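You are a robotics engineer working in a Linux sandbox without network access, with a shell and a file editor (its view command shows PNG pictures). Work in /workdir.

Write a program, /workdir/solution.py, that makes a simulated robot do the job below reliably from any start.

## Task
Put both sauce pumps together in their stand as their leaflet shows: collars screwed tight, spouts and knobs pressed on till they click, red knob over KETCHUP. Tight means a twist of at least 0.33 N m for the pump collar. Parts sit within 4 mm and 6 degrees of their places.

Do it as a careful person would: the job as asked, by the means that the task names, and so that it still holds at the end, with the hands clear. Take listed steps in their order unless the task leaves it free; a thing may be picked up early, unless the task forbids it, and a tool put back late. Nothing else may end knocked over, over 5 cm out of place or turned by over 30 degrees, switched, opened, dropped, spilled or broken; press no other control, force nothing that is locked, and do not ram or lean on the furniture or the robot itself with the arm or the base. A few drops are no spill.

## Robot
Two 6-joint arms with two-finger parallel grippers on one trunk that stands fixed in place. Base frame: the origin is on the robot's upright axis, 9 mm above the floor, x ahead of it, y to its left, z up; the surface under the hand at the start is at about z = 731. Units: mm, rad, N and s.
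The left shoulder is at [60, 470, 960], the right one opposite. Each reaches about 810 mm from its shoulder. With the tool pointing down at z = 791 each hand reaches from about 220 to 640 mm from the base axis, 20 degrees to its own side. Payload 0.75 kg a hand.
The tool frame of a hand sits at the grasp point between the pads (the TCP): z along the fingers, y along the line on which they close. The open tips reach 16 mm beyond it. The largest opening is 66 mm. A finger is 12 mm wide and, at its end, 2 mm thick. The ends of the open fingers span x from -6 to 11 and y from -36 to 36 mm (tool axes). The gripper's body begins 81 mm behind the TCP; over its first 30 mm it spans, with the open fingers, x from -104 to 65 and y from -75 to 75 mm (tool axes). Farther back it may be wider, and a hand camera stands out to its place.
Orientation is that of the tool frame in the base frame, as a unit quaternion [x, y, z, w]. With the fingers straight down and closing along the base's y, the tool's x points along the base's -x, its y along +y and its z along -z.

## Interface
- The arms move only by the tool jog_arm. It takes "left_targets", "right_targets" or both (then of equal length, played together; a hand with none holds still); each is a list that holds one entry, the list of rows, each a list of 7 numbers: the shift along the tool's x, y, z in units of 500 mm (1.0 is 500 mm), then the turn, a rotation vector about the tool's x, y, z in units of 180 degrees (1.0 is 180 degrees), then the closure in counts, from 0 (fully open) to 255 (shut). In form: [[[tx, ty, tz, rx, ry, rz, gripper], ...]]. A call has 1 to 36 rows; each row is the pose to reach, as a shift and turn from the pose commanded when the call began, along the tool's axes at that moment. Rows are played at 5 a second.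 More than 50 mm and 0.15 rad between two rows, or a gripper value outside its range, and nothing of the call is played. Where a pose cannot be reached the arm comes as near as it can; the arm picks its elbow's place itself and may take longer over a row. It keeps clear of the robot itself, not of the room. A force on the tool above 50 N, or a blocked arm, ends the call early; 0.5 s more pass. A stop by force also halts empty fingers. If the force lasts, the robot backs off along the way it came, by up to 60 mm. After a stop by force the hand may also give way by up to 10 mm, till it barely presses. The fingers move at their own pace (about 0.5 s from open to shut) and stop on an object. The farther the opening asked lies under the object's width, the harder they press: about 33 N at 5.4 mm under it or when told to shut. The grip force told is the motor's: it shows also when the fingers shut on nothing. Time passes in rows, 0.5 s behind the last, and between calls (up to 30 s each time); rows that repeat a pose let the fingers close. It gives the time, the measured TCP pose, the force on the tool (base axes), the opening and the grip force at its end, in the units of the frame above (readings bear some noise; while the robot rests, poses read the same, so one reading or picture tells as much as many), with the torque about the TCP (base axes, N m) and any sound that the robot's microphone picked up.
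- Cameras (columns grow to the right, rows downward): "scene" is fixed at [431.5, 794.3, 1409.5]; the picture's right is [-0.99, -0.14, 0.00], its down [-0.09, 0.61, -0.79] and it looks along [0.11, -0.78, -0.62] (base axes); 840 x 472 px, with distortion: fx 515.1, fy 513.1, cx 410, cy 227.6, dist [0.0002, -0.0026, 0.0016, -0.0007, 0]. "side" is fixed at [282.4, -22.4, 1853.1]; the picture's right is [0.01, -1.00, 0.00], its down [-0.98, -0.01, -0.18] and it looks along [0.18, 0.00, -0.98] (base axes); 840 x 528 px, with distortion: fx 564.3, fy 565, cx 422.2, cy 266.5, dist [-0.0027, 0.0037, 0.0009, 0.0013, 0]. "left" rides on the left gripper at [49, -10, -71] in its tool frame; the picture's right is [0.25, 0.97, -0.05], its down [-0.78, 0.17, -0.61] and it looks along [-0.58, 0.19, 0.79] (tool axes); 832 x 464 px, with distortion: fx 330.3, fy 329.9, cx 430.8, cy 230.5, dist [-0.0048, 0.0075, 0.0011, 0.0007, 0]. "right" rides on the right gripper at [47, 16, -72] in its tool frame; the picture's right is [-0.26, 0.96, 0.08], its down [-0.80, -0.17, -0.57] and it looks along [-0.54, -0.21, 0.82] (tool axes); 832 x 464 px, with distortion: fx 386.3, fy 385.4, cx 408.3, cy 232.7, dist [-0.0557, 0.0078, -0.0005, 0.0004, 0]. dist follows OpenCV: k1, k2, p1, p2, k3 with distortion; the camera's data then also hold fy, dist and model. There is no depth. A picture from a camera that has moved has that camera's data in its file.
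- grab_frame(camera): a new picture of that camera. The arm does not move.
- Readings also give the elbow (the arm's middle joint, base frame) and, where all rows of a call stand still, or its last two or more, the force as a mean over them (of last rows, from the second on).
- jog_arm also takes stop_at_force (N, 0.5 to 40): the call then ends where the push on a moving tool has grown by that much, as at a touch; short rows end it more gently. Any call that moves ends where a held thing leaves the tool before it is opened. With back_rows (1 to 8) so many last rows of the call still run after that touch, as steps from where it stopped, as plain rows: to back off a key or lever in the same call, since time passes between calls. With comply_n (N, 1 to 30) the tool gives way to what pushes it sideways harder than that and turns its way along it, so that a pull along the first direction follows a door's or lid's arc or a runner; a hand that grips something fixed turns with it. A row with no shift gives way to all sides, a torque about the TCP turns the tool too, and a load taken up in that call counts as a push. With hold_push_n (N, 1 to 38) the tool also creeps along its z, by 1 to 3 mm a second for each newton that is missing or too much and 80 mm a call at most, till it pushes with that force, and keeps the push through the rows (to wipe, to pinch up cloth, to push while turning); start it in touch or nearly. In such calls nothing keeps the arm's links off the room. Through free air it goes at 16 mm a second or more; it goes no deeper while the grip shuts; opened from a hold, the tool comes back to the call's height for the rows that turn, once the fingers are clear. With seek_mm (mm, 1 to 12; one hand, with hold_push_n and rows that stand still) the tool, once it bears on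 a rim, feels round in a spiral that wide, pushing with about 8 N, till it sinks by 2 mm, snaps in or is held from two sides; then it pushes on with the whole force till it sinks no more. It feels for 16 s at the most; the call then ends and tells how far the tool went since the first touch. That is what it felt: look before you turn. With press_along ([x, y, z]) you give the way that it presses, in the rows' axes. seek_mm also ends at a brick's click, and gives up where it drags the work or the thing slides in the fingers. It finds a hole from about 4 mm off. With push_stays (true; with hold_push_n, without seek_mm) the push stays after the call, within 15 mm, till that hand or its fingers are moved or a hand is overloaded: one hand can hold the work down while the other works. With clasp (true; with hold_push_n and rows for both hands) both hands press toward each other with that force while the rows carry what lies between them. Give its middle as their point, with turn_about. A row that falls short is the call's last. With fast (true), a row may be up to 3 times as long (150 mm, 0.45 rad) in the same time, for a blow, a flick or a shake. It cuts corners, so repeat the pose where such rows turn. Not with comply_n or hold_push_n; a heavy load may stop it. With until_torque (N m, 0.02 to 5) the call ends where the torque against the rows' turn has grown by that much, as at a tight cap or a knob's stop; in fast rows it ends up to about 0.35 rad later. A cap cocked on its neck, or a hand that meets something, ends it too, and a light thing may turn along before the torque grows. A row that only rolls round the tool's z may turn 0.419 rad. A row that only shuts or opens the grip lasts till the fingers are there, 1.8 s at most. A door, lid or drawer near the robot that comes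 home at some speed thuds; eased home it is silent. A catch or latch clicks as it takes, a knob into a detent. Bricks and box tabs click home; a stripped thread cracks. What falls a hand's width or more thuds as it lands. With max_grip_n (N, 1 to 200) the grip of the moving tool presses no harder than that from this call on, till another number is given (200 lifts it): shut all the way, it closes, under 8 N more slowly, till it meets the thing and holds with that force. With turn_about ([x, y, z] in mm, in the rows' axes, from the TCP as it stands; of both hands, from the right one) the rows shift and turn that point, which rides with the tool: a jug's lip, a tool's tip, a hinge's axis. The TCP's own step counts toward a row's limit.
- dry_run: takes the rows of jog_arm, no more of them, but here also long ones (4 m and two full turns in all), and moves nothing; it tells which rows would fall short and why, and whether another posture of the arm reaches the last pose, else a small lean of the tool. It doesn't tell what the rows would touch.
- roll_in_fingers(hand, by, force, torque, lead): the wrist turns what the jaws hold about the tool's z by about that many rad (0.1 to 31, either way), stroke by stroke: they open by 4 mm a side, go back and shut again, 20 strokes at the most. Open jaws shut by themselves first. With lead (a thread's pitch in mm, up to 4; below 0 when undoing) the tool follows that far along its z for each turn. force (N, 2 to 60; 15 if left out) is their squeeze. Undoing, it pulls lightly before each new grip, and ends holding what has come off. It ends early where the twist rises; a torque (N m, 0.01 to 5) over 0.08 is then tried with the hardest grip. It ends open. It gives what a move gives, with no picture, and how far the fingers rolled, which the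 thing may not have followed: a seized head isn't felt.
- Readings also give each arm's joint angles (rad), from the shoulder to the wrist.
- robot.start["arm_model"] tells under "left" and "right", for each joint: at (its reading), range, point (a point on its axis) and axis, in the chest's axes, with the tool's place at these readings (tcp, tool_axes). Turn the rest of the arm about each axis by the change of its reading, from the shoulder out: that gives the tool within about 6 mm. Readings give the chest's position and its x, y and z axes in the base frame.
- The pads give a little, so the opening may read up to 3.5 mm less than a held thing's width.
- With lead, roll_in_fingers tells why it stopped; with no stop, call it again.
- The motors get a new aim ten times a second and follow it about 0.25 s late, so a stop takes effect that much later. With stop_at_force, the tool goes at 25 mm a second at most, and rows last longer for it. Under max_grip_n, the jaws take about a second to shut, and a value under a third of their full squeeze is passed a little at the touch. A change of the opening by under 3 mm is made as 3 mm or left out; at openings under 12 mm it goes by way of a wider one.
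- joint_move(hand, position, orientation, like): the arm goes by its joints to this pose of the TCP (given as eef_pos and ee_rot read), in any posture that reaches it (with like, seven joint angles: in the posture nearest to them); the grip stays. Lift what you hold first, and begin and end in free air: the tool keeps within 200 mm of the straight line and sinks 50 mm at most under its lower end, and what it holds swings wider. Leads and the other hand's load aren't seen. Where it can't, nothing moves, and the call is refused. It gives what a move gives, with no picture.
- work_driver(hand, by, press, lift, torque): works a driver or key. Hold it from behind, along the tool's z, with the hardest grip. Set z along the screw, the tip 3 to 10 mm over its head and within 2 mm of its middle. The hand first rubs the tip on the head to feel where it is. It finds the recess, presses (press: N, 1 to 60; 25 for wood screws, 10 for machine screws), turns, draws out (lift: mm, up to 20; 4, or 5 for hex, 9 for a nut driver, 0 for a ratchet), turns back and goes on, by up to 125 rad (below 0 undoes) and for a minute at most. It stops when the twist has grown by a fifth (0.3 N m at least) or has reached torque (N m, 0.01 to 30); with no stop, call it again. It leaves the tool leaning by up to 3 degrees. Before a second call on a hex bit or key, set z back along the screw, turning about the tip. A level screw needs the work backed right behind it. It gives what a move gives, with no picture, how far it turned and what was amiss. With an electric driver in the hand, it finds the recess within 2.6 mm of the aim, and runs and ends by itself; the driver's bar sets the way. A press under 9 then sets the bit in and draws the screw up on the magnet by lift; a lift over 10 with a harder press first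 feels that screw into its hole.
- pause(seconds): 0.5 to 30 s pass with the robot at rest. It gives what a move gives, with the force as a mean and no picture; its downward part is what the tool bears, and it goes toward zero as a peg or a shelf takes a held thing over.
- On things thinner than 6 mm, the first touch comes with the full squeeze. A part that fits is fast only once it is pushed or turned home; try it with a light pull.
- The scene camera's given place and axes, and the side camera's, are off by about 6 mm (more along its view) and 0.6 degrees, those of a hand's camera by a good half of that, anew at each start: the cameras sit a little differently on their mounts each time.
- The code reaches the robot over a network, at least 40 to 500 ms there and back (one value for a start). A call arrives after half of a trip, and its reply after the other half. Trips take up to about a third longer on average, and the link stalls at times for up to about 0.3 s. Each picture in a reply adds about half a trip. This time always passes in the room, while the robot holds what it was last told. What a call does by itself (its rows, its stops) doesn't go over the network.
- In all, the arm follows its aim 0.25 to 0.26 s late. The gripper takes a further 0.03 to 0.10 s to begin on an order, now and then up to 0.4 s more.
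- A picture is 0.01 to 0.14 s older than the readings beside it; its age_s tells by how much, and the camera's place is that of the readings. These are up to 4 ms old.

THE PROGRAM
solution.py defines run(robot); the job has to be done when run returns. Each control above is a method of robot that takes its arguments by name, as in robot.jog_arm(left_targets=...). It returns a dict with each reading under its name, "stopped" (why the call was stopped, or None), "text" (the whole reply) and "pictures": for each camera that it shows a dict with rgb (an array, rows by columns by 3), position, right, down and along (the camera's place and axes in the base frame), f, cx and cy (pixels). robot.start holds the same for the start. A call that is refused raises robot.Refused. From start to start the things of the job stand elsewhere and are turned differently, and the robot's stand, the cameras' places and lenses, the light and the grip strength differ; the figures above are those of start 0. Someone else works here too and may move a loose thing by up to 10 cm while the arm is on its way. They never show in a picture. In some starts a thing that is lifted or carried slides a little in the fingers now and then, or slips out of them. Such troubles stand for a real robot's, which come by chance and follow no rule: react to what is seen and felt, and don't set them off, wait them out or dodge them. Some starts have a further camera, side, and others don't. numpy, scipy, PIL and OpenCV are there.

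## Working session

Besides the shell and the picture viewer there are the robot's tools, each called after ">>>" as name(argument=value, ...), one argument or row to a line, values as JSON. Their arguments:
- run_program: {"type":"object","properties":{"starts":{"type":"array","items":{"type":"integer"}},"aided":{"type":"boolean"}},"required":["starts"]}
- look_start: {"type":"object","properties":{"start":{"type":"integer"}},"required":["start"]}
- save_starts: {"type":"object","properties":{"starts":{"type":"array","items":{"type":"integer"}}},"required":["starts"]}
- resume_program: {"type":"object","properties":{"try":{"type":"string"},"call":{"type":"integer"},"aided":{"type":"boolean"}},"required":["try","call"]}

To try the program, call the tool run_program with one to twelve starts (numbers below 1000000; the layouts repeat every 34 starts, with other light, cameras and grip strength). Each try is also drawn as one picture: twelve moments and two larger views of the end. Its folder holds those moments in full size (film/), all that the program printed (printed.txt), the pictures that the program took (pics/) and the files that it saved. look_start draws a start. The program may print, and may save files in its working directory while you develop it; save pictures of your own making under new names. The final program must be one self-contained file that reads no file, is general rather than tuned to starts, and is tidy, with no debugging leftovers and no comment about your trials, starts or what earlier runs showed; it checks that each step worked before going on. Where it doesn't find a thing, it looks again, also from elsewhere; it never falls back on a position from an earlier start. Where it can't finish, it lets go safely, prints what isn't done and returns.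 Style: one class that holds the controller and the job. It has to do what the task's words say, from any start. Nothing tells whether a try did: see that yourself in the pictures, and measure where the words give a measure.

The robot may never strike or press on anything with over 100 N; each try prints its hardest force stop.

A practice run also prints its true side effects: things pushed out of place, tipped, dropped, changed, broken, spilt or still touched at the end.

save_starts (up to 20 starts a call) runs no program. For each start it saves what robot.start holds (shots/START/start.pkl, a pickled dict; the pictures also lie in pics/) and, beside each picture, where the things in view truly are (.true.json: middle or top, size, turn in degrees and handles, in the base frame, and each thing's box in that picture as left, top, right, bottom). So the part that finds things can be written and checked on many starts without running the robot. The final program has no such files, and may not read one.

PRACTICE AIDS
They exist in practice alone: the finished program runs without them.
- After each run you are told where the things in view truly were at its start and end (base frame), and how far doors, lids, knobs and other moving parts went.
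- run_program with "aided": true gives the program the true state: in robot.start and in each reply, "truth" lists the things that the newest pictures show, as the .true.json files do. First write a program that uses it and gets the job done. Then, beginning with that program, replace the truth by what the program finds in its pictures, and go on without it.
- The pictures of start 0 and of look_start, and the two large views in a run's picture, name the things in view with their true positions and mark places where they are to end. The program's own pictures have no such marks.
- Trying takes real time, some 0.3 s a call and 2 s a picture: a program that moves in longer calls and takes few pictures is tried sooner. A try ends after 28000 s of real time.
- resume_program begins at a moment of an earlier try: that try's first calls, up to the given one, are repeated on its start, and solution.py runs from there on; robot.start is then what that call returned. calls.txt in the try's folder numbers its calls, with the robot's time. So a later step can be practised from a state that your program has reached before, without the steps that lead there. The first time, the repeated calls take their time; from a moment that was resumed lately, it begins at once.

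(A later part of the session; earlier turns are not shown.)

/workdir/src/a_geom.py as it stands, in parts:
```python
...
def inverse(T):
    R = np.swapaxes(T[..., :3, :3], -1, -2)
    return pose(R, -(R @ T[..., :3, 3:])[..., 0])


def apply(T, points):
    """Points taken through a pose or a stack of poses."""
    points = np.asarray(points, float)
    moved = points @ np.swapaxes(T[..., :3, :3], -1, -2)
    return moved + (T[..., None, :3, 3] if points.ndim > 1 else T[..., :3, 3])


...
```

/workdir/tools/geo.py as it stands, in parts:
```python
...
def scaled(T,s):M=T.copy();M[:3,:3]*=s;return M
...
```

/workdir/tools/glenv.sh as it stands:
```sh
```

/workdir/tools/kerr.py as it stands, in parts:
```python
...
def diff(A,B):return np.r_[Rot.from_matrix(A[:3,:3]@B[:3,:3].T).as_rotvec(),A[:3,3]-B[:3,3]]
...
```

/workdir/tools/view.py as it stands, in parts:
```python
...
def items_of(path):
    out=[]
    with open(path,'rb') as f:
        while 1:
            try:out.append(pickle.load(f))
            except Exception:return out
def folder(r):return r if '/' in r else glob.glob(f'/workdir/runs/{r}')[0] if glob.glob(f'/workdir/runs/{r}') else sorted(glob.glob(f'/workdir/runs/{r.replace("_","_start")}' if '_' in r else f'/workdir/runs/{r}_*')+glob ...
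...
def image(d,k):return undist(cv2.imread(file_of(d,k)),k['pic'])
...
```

View /workdir/v/a.png

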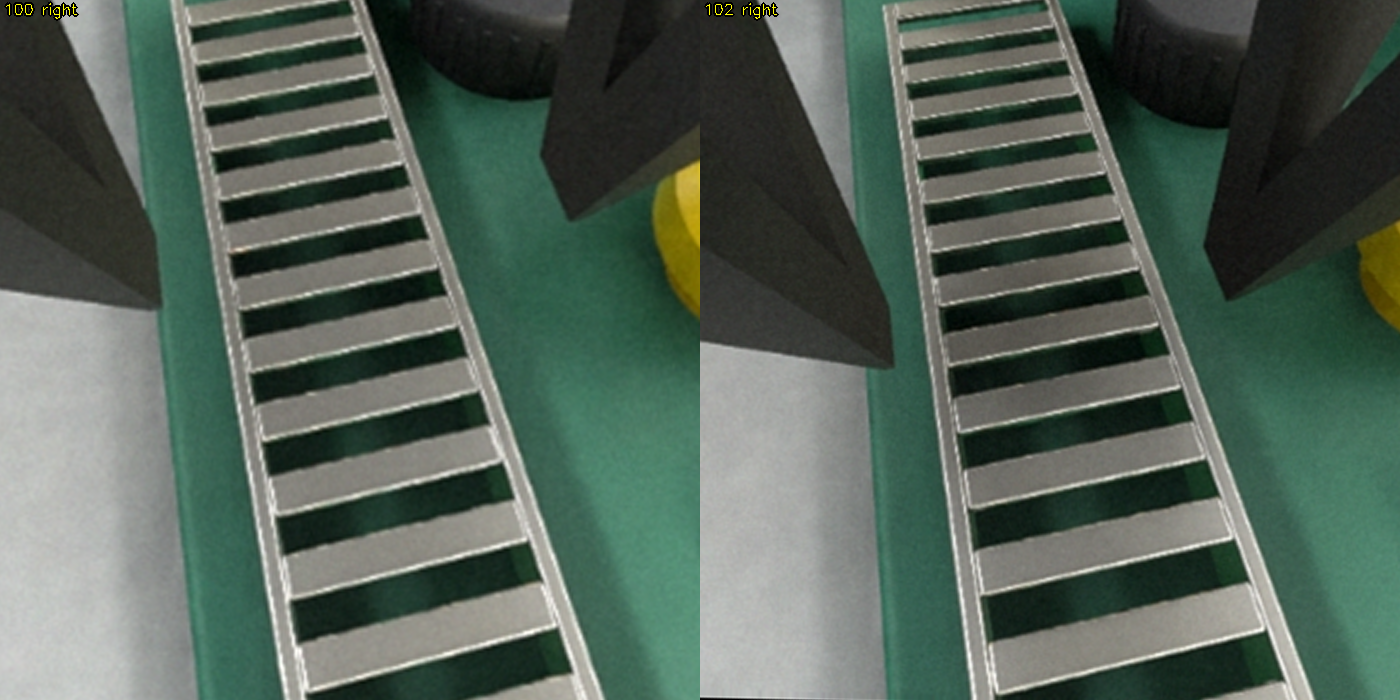

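```bash
cd /workdir && . tools/env.sh; cat > /tmp/bars.py <<'E'
from view import *
for r,ns in (('023_109',(100,102,115,117)),('023_106',(70,72)),('023_107',(95,97))):
    d=folder(r)
    for k in items_of(d+'/looks.pkl'):
        if k['n'] in ns:
            f=[x for x in k['frames'] if x[0]=='grate'][0];ys=np.arange(-100,100,.25);P=apply(scaled(inverse(k['C'])@f[1],f[2]),np.c_[0*ys,ys,0*ys+16]);p=k['pic']
            uv=P[:,:2]/P[:,2:]*p['f']+(p['cx'],p['cy']);g=cv2.remap(image(d,k)[...,2],uv[None,:,0].astype('f'),uv[None,:,1].astype('f'),1)[0].astype(float)
            b=g>(np.percentile(g[200:600],20)+np.percentile(g[200:600],70))/2;print(r,k['n'],ys[1:][np.diff(b)].round(1)[:32], b[400])
E
python /tmp/bars.py | cut -c1-400;  python tools/view.py 023_107 41,54,78 mode=l cols=3 scale=.6; cp v/a.png v/b.png;  python tools/view.py 023_106 86,93,106 mode=l cols=3 scale=.6; python -c "
import cv2,numpy as np
a,b=(cv2.imread(f'v/{n}.png') for n in 'ab');cv2.imwrite('v/a.png',np.vstack([b,a]))"; cat tools/synth.py | cut -c1-260
```

```text
023_109 100 [-94.8 -88.  -83.2 -76.2 -71.8 -65.  -60.2 -53.8 -49.  -42.2 -37.5 -31.2
 -26.2 -19.8 -14.8  -8.2  -3.2   3.    8.   14.5  19.5  25.8  30.8  37.2
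  42.2  48.5  53.8  55.5] True
023_109 102 [-95.5 -87.8 -83.2 -76.2 -71.8 -65.2 -60.2 -53.8 -49.  -42.2 -37.5 -31.2
 -26.  -19.5 -14.8  -8.2  -3.2   3.    8.2  14.2  19.5  25.8  30.8  37.2
  42.5  48.5] True
023_109 115 [-48.  -41.8 -36.8 -30.5 -25.2 -19.  -13.8  -7.8  -2.8   3.8   8.8  15.
  20.2  26.2  31.2  37.8  42.5  49.5  54.   60.8  65.2  72.   76.8  83.5
  88.   95.2] True
023_109 117 [-48.  -42.  -36.8 -30.5 -25.2 -19.  -14.   -7.8  -2.8   3.8   8.8  15.2
  20.   26.5  31.5  37.8  42.5  49.2  53.8  60.5  65.2  72.   76.5  83.8
  87.5  95.8] True
023_106 70 [-48.2 -42.  -37.  -30.5 -25.5 -19.2 -14.2  -7.8  -2.8   3.8   8.5  15.
  20.   26.5  31.5  38.   42.8  49.5  54.   60.8  65.5  72.5  76.8  84.2
  88.   96.2] True
023_106 72 [-48.  -42.  -36.8 -30.5 -25.2 -19.  -14.   -7.8  -2.5   3.8   8.8  15.2
  20.2  26.8  31.5  38.   43.   49.5  54.2  61.   65.5  72.5  76.8  85.5
  88. ] True
023_107 95 [-94.  -87.5 -83.  -76.2 -71.5 -64.8 -60.2 -53.5 -48.8 -42.2 -37.2 -31.
 -26.  -19.5 -14.5  -8.2  -3.2   3.    8.2  14.2] True
023_107 97 [-94.2 -87.5 -83.2 -76.2 -71.8 -65.  -60.5 -53.8 -49.  -42.5 -37.5 -31.
 -26.  -19.8 -14.8  -8.2  -3.2   3.    8.2  14.2] True
import sys,time,pickle;sys.path.insert(0,'/workdir/tools')
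from render import *
cv2.setNumThreads(1)
rng=np.random.default_rng(int(sys.argv[1]) if len(sys.argv)>1 else 0);Un=rng.uniform;G=rng.normal;P=lambda p:rng.random()<p
def lighting(look):
    az=Un(0,6.28,5);el=np.r_[Un(.6,1.35,2),Un(.25,1,3)];look.ld=np.c_[np.cos(az)*np.cos(el),np.sin(az)*np.cos(el),np.sin(el),Un(.04,.13,5)**2]
    k=Un(.3,1,5)*[1.5,1.3,1,1,1];a=Un(.25,.5);look.lc=(k/(k@np.sin(el))*(1-a))[:,None]*np.exp(G(0,.03,(5,3)));look.amb=a*np.array([1,.97,.88])*np.exp(G(0,.03,3))
    look.envk=a*Un(2.2,4);look.envrot=.5+(G(0,.05) if P(.5) else Un(0,1));look.bgk=Un(.5,1.2);look.env=rng.integers(3);look.seed=Un(0,1,3);look.cloud=Un(.05,.7);look.gloss=Un(.04,.085);look.flat=(Un(0,1),Un(0,1),P(.75)*Un(.55,1.1)/2048/1.5)
def materials():
    m=np.ones((16,4));j=lambda s,t=.03:np.exp(G(0,s)+G(0,t,3))
    m[TABLE]=*(np.array([.56,.56,.56])*j(.12) if P(.93) else Un(.15,.6)*j(0,.3)),Un(.4,.7);m[MAT]=*(np.array([.033,.17,.088])*j(.2,.13)),Un(.4,.6);m[ROBOT]=*(.03*j(.3)),Un(.38,.6);m[PLAT]=*(.05*j(.3)),.5
    s=np.array([.72,.71,.67])*j(.08,.015);m[STEEL]=*s,Un(.25,.42);m[CHROME]=*s,Un(.2,.38);m[BLACK]=*(.02*j(.3,.05)),Un(.35,.55);m[WHITE]=*(np.array([.8,.79,.72])*j(.06,.02)),Un(.3,.55)
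    m[KNOB]=*(np.array([.62,.025,.02])*j(.12,.15)),Un(.3,.5);m[YELLOW]=*(np.array([.8,.5,.02])*j(.08,.08)),Un(.3,.5);m[LABK]=*j(.1,.07),.55;m[LABM]=*j(.1,.07),.55;m[LEAF1]=m[LEAF2]=*(1.05*j(.1,.02)),.7;m[CARD]=*(np.array([.62,.6,.54])*j(.1)),.7
    return m
HOME=dict(pan=(-135,230),grate=(-135,-230),jar=(75,180),lid=(75,305),barrel=(-19.7,175.2),ball=(-81.8,325.4),spring=(-19.7,305.3),plunger=(-19.7,240.3),collar=(-75,180),knob=(-75,250),spout=(-11.6,375.5))
PZ={};LEAN=[0];import os;SMALL=os.environ.get('SMALL');PLACE=os.environ.get('PLACE')
def seat(k,s):
    if k in('pan','grate'):return pose(about(Z,G(0,.008)),(TRAY_X+G(0,.8),G(0,1.5),8.2 if k=='pan' else 11.5))
    z=dict(jar=6.1,lid=92.1,barrel=31.7,ball=37,spring=Un(45,62),plunger=PZ[s],collar=103.8+(Un(0,9) if P(.4) else 0),knob=PZ[s]+Un(50,60),spout=100.3+(Un(0,6) if P(.2) else 0))[k]
    return pose(about(Z,G(0,.015)),(dict(jar=0,lid=0,spout=SOCKET_X).get(k,NECK_X),s*BAY_Y,z+2.1))@pose(turn(np.r_[G(0,.07,2)*(k=='plunger' and LEAN[0]),0]))
def rest(k,xy,odd=True):
    R=np.eye(3)
    if k=='spout':R=about(X,rng.choice([-1,1])*(np.pi/2+Un(-.05,.25)))@about(Z,G(0,.12))
    elif odd and P(.2 if k not in('jar','lid','pan','grate') else .05):R=about(Y,np.pi if P(.3) or k in('lid','pan','grate') else np.pi/2-(.44 if k=='knob' else -.07 if k=='plunger' else 0))
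    elif odd and P(.12):R=about(Y,G(0,.2))
    T=pose(about(Z,G(0,.25) if k in('pan','grate') and P(.8) else Un(0,6.28))@R);T[:2,3]=xy-apply(T,MESHES[k].middle)[:2];T[2,3]=-apply(T,MESHES[k].V)[:,2].min()-8.2*(xy[0]<-195 or abs(xy[1])>425);return T
def foot(k,T):
    V=apply(T,MESHES[k].V)[:,:2];return cv2.convexHull(V.astype('f'))
GRIP=dict(barrel=[(90,35),(70,27.4)],ball=[(8,16)],spring=[(42,19.5),(30,19.5)],plunger=[(62,11.8),(45,11.8)],collar=[(15,48.5)],knob=[(21,42)])
def grasp(k,T,side):
    """tool pose and width"""
    hd=-side*Un(-.3,1.4);tl=Un(0,1.2);a=np.array([np.sin(tl)*np.cos(hd),np.sin(tl)*np.sin(hd),-np.cos(tl)]);R=T[:3,:3]
    if k in GRIP or k=='lid' or k=='spout' and PLACE and P(.8):
        if k=='spout':c,w=(0,0,26),17
        elif k=='lid':c,w=((NECK_X,0,18),37.5) if P(.8) else ((SOCKET_X,0,16),20.8)
        else:z,w=GRIP[k][rng.integers(len(GRIP[k]))];c=(0,0,z)
        y=np.cross(R[:,2] if k!='ball' else Z,a+.01*X)
    else:
        sg=rng.choice([-1,1]);o=dict(pan=[((0,G(0,30),9),53,X),((sg*25,G(0,30),10),3,X)],grate=[((0,G(0,30),13),43,X),((0,13*rng.integers(-2,3),14),7,Y)],jar=[((sg*49,G(0,15),80),2.4,X),((G(0,15),sg*44,80),2.4,Y)],
            spout=[((0,0,25),17,Y),((-Un(10,45),0,52),9.3,Y),((-Un(15,45),0,52),9.3,Z),((0,0,25),17,X),((0,0,25),17,about(Z,Un(0,6))@X)])[k];c,w,y=o[rng.integers(len(o))];y=R@y
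    y=unit(y);a=unit(a-y*(a@y));x=np.cross(y,a)
    if (x@[np.cos(hd),np.sin(hd),1]>0)!=P(.15):x,y=-x,-y
    return pose(np.c_[x,y,a],apply(T,c)-a*Un(2,13)-x*G(3,2)),w
def mount(side):
    al=unit(np.array([-.59,side*.13,.79])+G(0,.05,3));r=unit(np.cross(np.cross(al,Y+side*G(.2,.08)*X),al));return pose(np.c_[r,np.cross(al,r),al],np.array([50,-side*14,-71])+G(0,[4,4,2.5]))
def aim(eye,at,roll=0):
    a=unit(at-eye);r=unit(np.cross(a,Z+1e-3*X));return pose(np.c_[r,np.cross(a,r),a]@about(Z,roll),eye)
def arm(T,w,M,side,base,k):
    sh=base+[0,470*side,0];wr=apply(T,(0,0,-200*k));q,ok=joints(sh,T);up,fo,_,_=links(sh,q);fo=shifted(fo,wr-apply(fo,300*X));S=scaled(T,k)
    return [('finger',S@F,0) for F in finger_poses(w)]+[('palm',S,0),('cam',S@M,0),('forearm',fo,0),('upper arm',up,0)]
ORDER=[('pan',1),('grate',-1)]+[(k,s) for k in 'jar lid barrel ball spring plunger collar knob spout'.split() for s in(1,-1)]
def scene():
    PZ[1]=Un(88,114) if P(.3) else G(90.5,1);PZ[-1]=PZ[1]+G(0,2);k_=Un(1,1.08);base=np.array([-Un(500,590),G(0,50),Un(200,230)]);lx=Un(158,178);I=np.eye(4);fl=rng.choice([-1,1])
    items=[(n,I,0) for n in FIXED]+[('table',pose(about(Z,G(0,.04)),(G(10,20),G(0,40),0)),0),('platform',pose(about(Z,G(0,.04)),base+[140,0,-130]),0),('leaf1',pose(about(Y,.52),(lx,Un(5,35),-7)),0),('leaf2',pose(about(Y,.52),(lx,-Un(5,35),-7)),0),('foot',pose(
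    order=[(k,s if k in('pan','grate') else s*fl) for k,s in ORDER];stage=0 if P(.12) else rng.integers(0,21);parts=[]
    if SMALL and P(.75):stage=rng.choice([10,11,12,13,16,17,18,18,18,19,19,19,20])
    if PLACE:stage=rng.choice([2,3,4,5,6,7,8,9,10,10,11,11,12,13,14,15,16,17,18,18,18,19,19,19,20])
    LEAN[0]=stage<15
    if PLACE and P(.35):items=items[:-3]
    used=[foot('stand',I)];held=[foot(f'holder{n}',I) for n in range(10)];off={s:np.r_[G(0,1,2),0] for s in(1,-1)};ky=rng.choice([-1,1])
    for n,(k,s) in enumerate(order):
        if n<stage:T=shifted(seat(k,s),off[s]*(n>1))
        else:
            h=np.array(HOME[k])*[1,1 if n<2 else s]
            if k in('barrel','ball','spring','plunger','spout') and P(.25):T=pose(about(Z,Un(0,6.28)),(*h,3.5*(k=='ball')))
            else:
                for t in range(60):
                    xy=h+G(0,12+t,2) if P(.5) or k in('jar','lid') and P(.7) else np.array([Un(-260,60),Un(-440,440)]);T=rest(k,xy);f=foot(k,T)
                    if f[:,0,0].max()<155 and all(cv2.intersectConvexConvex(f,u)[0]<1 for u in used+held):break
            used.append(foot(k,T))
        parts.append([k,T,int(k=='knob' and s==(-1 if n<stage else ky))])
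    extra=[]
    for k in rng.choice(['spout','spout','spring','spring','plunger','plunger','ball','knob','grate'],16)[:16*bool(SMALL)]:
        for t in range(20):
            xy=np.array([Un(-290,-170),Un(-480,480)] if P(.5) else [Un(-200,120),rng.choice([-1,1])*Un(400,560)])
            for _ in range(8):
                T=rest(k,xy)
                if abs(T[2,2])<.5 or k in('ball','grate'):break
            f=foot(k,T)
            if all(cv2.intersectConvexConvex(f,u)[0]<1 for u in used+held):
                used.append(f);same=[p for p in parts[stage:stage+1] if p[0]==k]
                if same and P(.6):same[0][1]=T
                else:extra.append([k,T,int(k=='knob' and P(.5))])
                break
    parts+=extra
    n=min(stage,19) if P(.8) or PLACE else rng.integers(min(stage,19),20);k,s=order[n];side=s if P(.8) else -s;T=parts[n][1];mode=rng.choice(['pick','lift','place','done'],p=[.15,.1,.55,.2] if PLACE else [.33,.17,.4,.1])
    if n>stage:mode='pick'
    if mode in('place','done') and stage<20:T=shifted(seat(k,s),off[s])
    if mode=='place':
        up=dict(jar=80,barrel=85,ball=90,spring=75,plunger=20,collar=Un(0,75),knob=15,spout=14).get(k,5);T=nudged(T,np.r_[G(0,.05,3),G(0,4,2),up+abs(G(0,12))] if P(.75) else np.r_[G(0,.01,3),0,0,Un(0,up)])
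    if mode=='lift':T=nudged(T,np.r_[G(0,.1 if P(.6) else .8,3),G(0,10,2),Un(50,160)] if P(.75) else np.zeros(6))
    parts[n][1]=T
    for t in range(12):
        H,w=grasp(k,T,side)
        if apply(H,MESHES['palm'].V)[:,2].min()>5:break
    w/=k_;focus=apply(T,MESHES[k].middle)
    if mode in('pick','done'):w=66 if P(.1 if PLACE else .6) else min(66,w+Un(8,25));u=Un(0,1)**1.3*(.4 if PLACE else 1);H=nudged(H@pose(at=-Z*u*150),G(0,1,6)*np.r_[[.15]*3,[30]*3]*u+[0,0,0,0,0,u*40])
    M=mount(side);hand=arm(H,w,M,side,base,k_);C=scaled(scaled(H,k_)@M,1/k_);cams=[('own',C@pose(turn(G(0,.06,3)),np.r_[G(0,4,2),Un(0,4)]*(j>0)),Un(295,435)) for j in range(3)]
    M2=mount(-side);az=side*Un(.1,1.9);el=Un(.1,.75) if PLACE else Un(.05,1.3);d=Un(140,270) if PLACE else Un(130,330);at=focus if mode!='place' else T[:3,3];eye=at-d*np.array([np.cos(az)*np.cos(el),np.sin(az)*np.cos(el),-np.sin(el)]);eye[2]=max(eye[2],Un(110,
    C2=aim(eye,at,np.pi+G(0,.6))@pose(turn([Un(-.1,.45),G(0,.15),0]));hand+=arm(C2@inverse(pose(M2[:3,:3],M2[:3,3]*k_)),66,M2,-side,base,k_);cams+=[('other',C2@pose(turn(G(0,.1,3)),np.r_[G(0,4,2),Un(0,4)]),Un(295,435)) for j in range(3 if PLACE else 2)]
    near=[apply(t,MESHES[kk].middle) for kk,t,_ in parts];near=[p for p in near if norm(p-focus)<170]
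    if extra:near=[apply(t,MESHES[kk].middle) for kk,t,_ in extra]
    for _ in range(5 if extra else 1 if PLACE else 2):
        at=near[rng.integers(len(near))];az=G(0,.9);el=Un(.35,1.5);cams.append(('free',aim(at-Un(130,480)*np.array([np.cos(az)*np.cos(el),np.sin(az)*np.cos(el),-np.sin(el)]),at,G(0,.5))@pose(turn([G(0,.2),G(0,.35),0])),Un(295,435)))
    far=[]
    if P(.4):far=[('far',aim(np.array([-150,Un(700,900)*(1 if P(.8) else -1),660])+G(0,[120,50,60]),np.array([-60,0,0.])+G(0,50,3),G(0,.05)),Un(470,600)),('far',aim(np.array([-300,0,1100])+G(0,[90,80,80]),np.array([-100,0,0.])+G(0,20,3),G(0,.05)),Un(500,640))]
    if far:far.append(far[rng.integers(2)])
    return items+[tuple(p) for p in parts]+hand,parts,focus,T,cams,far
def tone(a):
    a=np.maximum(a,0)*np.float32(np.exp(G(.3,.25))*np.clip(.2/(a[::8,::8].mean()+.01),.5,2.5)**Un(0,.6));p=np.float32(Un(2,4));a=a/(1+a**p)**(1/p);return (a**np.float32(1/2.2)*255+.5).astype('u1')
def upright(C,jit=0):return int(np.round((np.arctan2(C[2,0],-C[2,1])+jit)/(np.pi/2)))%4
def crops(size=256):
    items,parts,focus,T,cams,far=scene();look=Record(mats=materials());out=[];mid=np.array([apply(t,MESHES[k].middle) for k,t,_ in parts])
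    for group,centre,cell in((cams,focus,2.6),(far,np.array([-60.,0,0]),6.)):
        if group:voxels(items,look.mats,centre,cell)
        for j,(kind,C,f) in enumerate(group):
            c=apply(inverse(C),np.r_[[focus,T[:3,3]],mid]);u=c[:,:2]/c[:,2:]*f;ok=np.flatnonzero((c[:,2]>20)&(np.abs(u)<[430,250]).all(1))
            if kind!='far' and j in((0,1,3,4) if PLACE else (0,3)) and j//3 in ok:at=u[j//3]+G(0,35,2)
            elif len(ok) and P(.78):w=1/c[ok,2];at=u[rng.choice(ok,p=w/w.sum())]+G(0,55,2)
            else:at=Un(-1,1,2)*[400,220]
            at=np.clip(at,[-416+size/2-20,-232+size/2-30],[416-size/2+20,232-size/2+30]);cx,cy=size/2-at;lab=labels(items,C,f,cx,cy)
            top=np.bincount(lab.ravel()).max()/lab.size
            if top>.97 or top>.8 and P(.7) or (lab==L.robot).mean()>Un(.5,.95):continue
            lighting(look);k=upright(C,G(0,.12));out.append((np.rot90(tone(colour(items,look,C,f,cx,cy)),k),np.rot90(lab,k)))
    return out
if __name__=='__main__':
    setup(256,256)
    if len(sys.argv)<3:
        from sheet import sheet
        crops();t=time.time();o=[]
        while len(o)<90:o+=crops()
        print((time.time()-t)/len(o));sheet([a[...,::-1] for a,b in sorted(o,key=lambda x:-(x[1]==0).mean()*((x[1]>12).mean()>.03))[:12]],'v/a.png',6,.8)
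    else:
        for b in range(int(sys.argv[2])):
            o=[]
            while len(o)<1000:o+=crops()
            np.save(f'/workdir/data/tmp{sys.argv[1]}.npy',np.array([np.dstack(x) for x in o[:1000]]));import os;os.rename(f'/workdir/data/tmp{sys.argv[1]}.npy',f'/workdir/data/syn_{sys.argv[1]}_{b}.npy')
```

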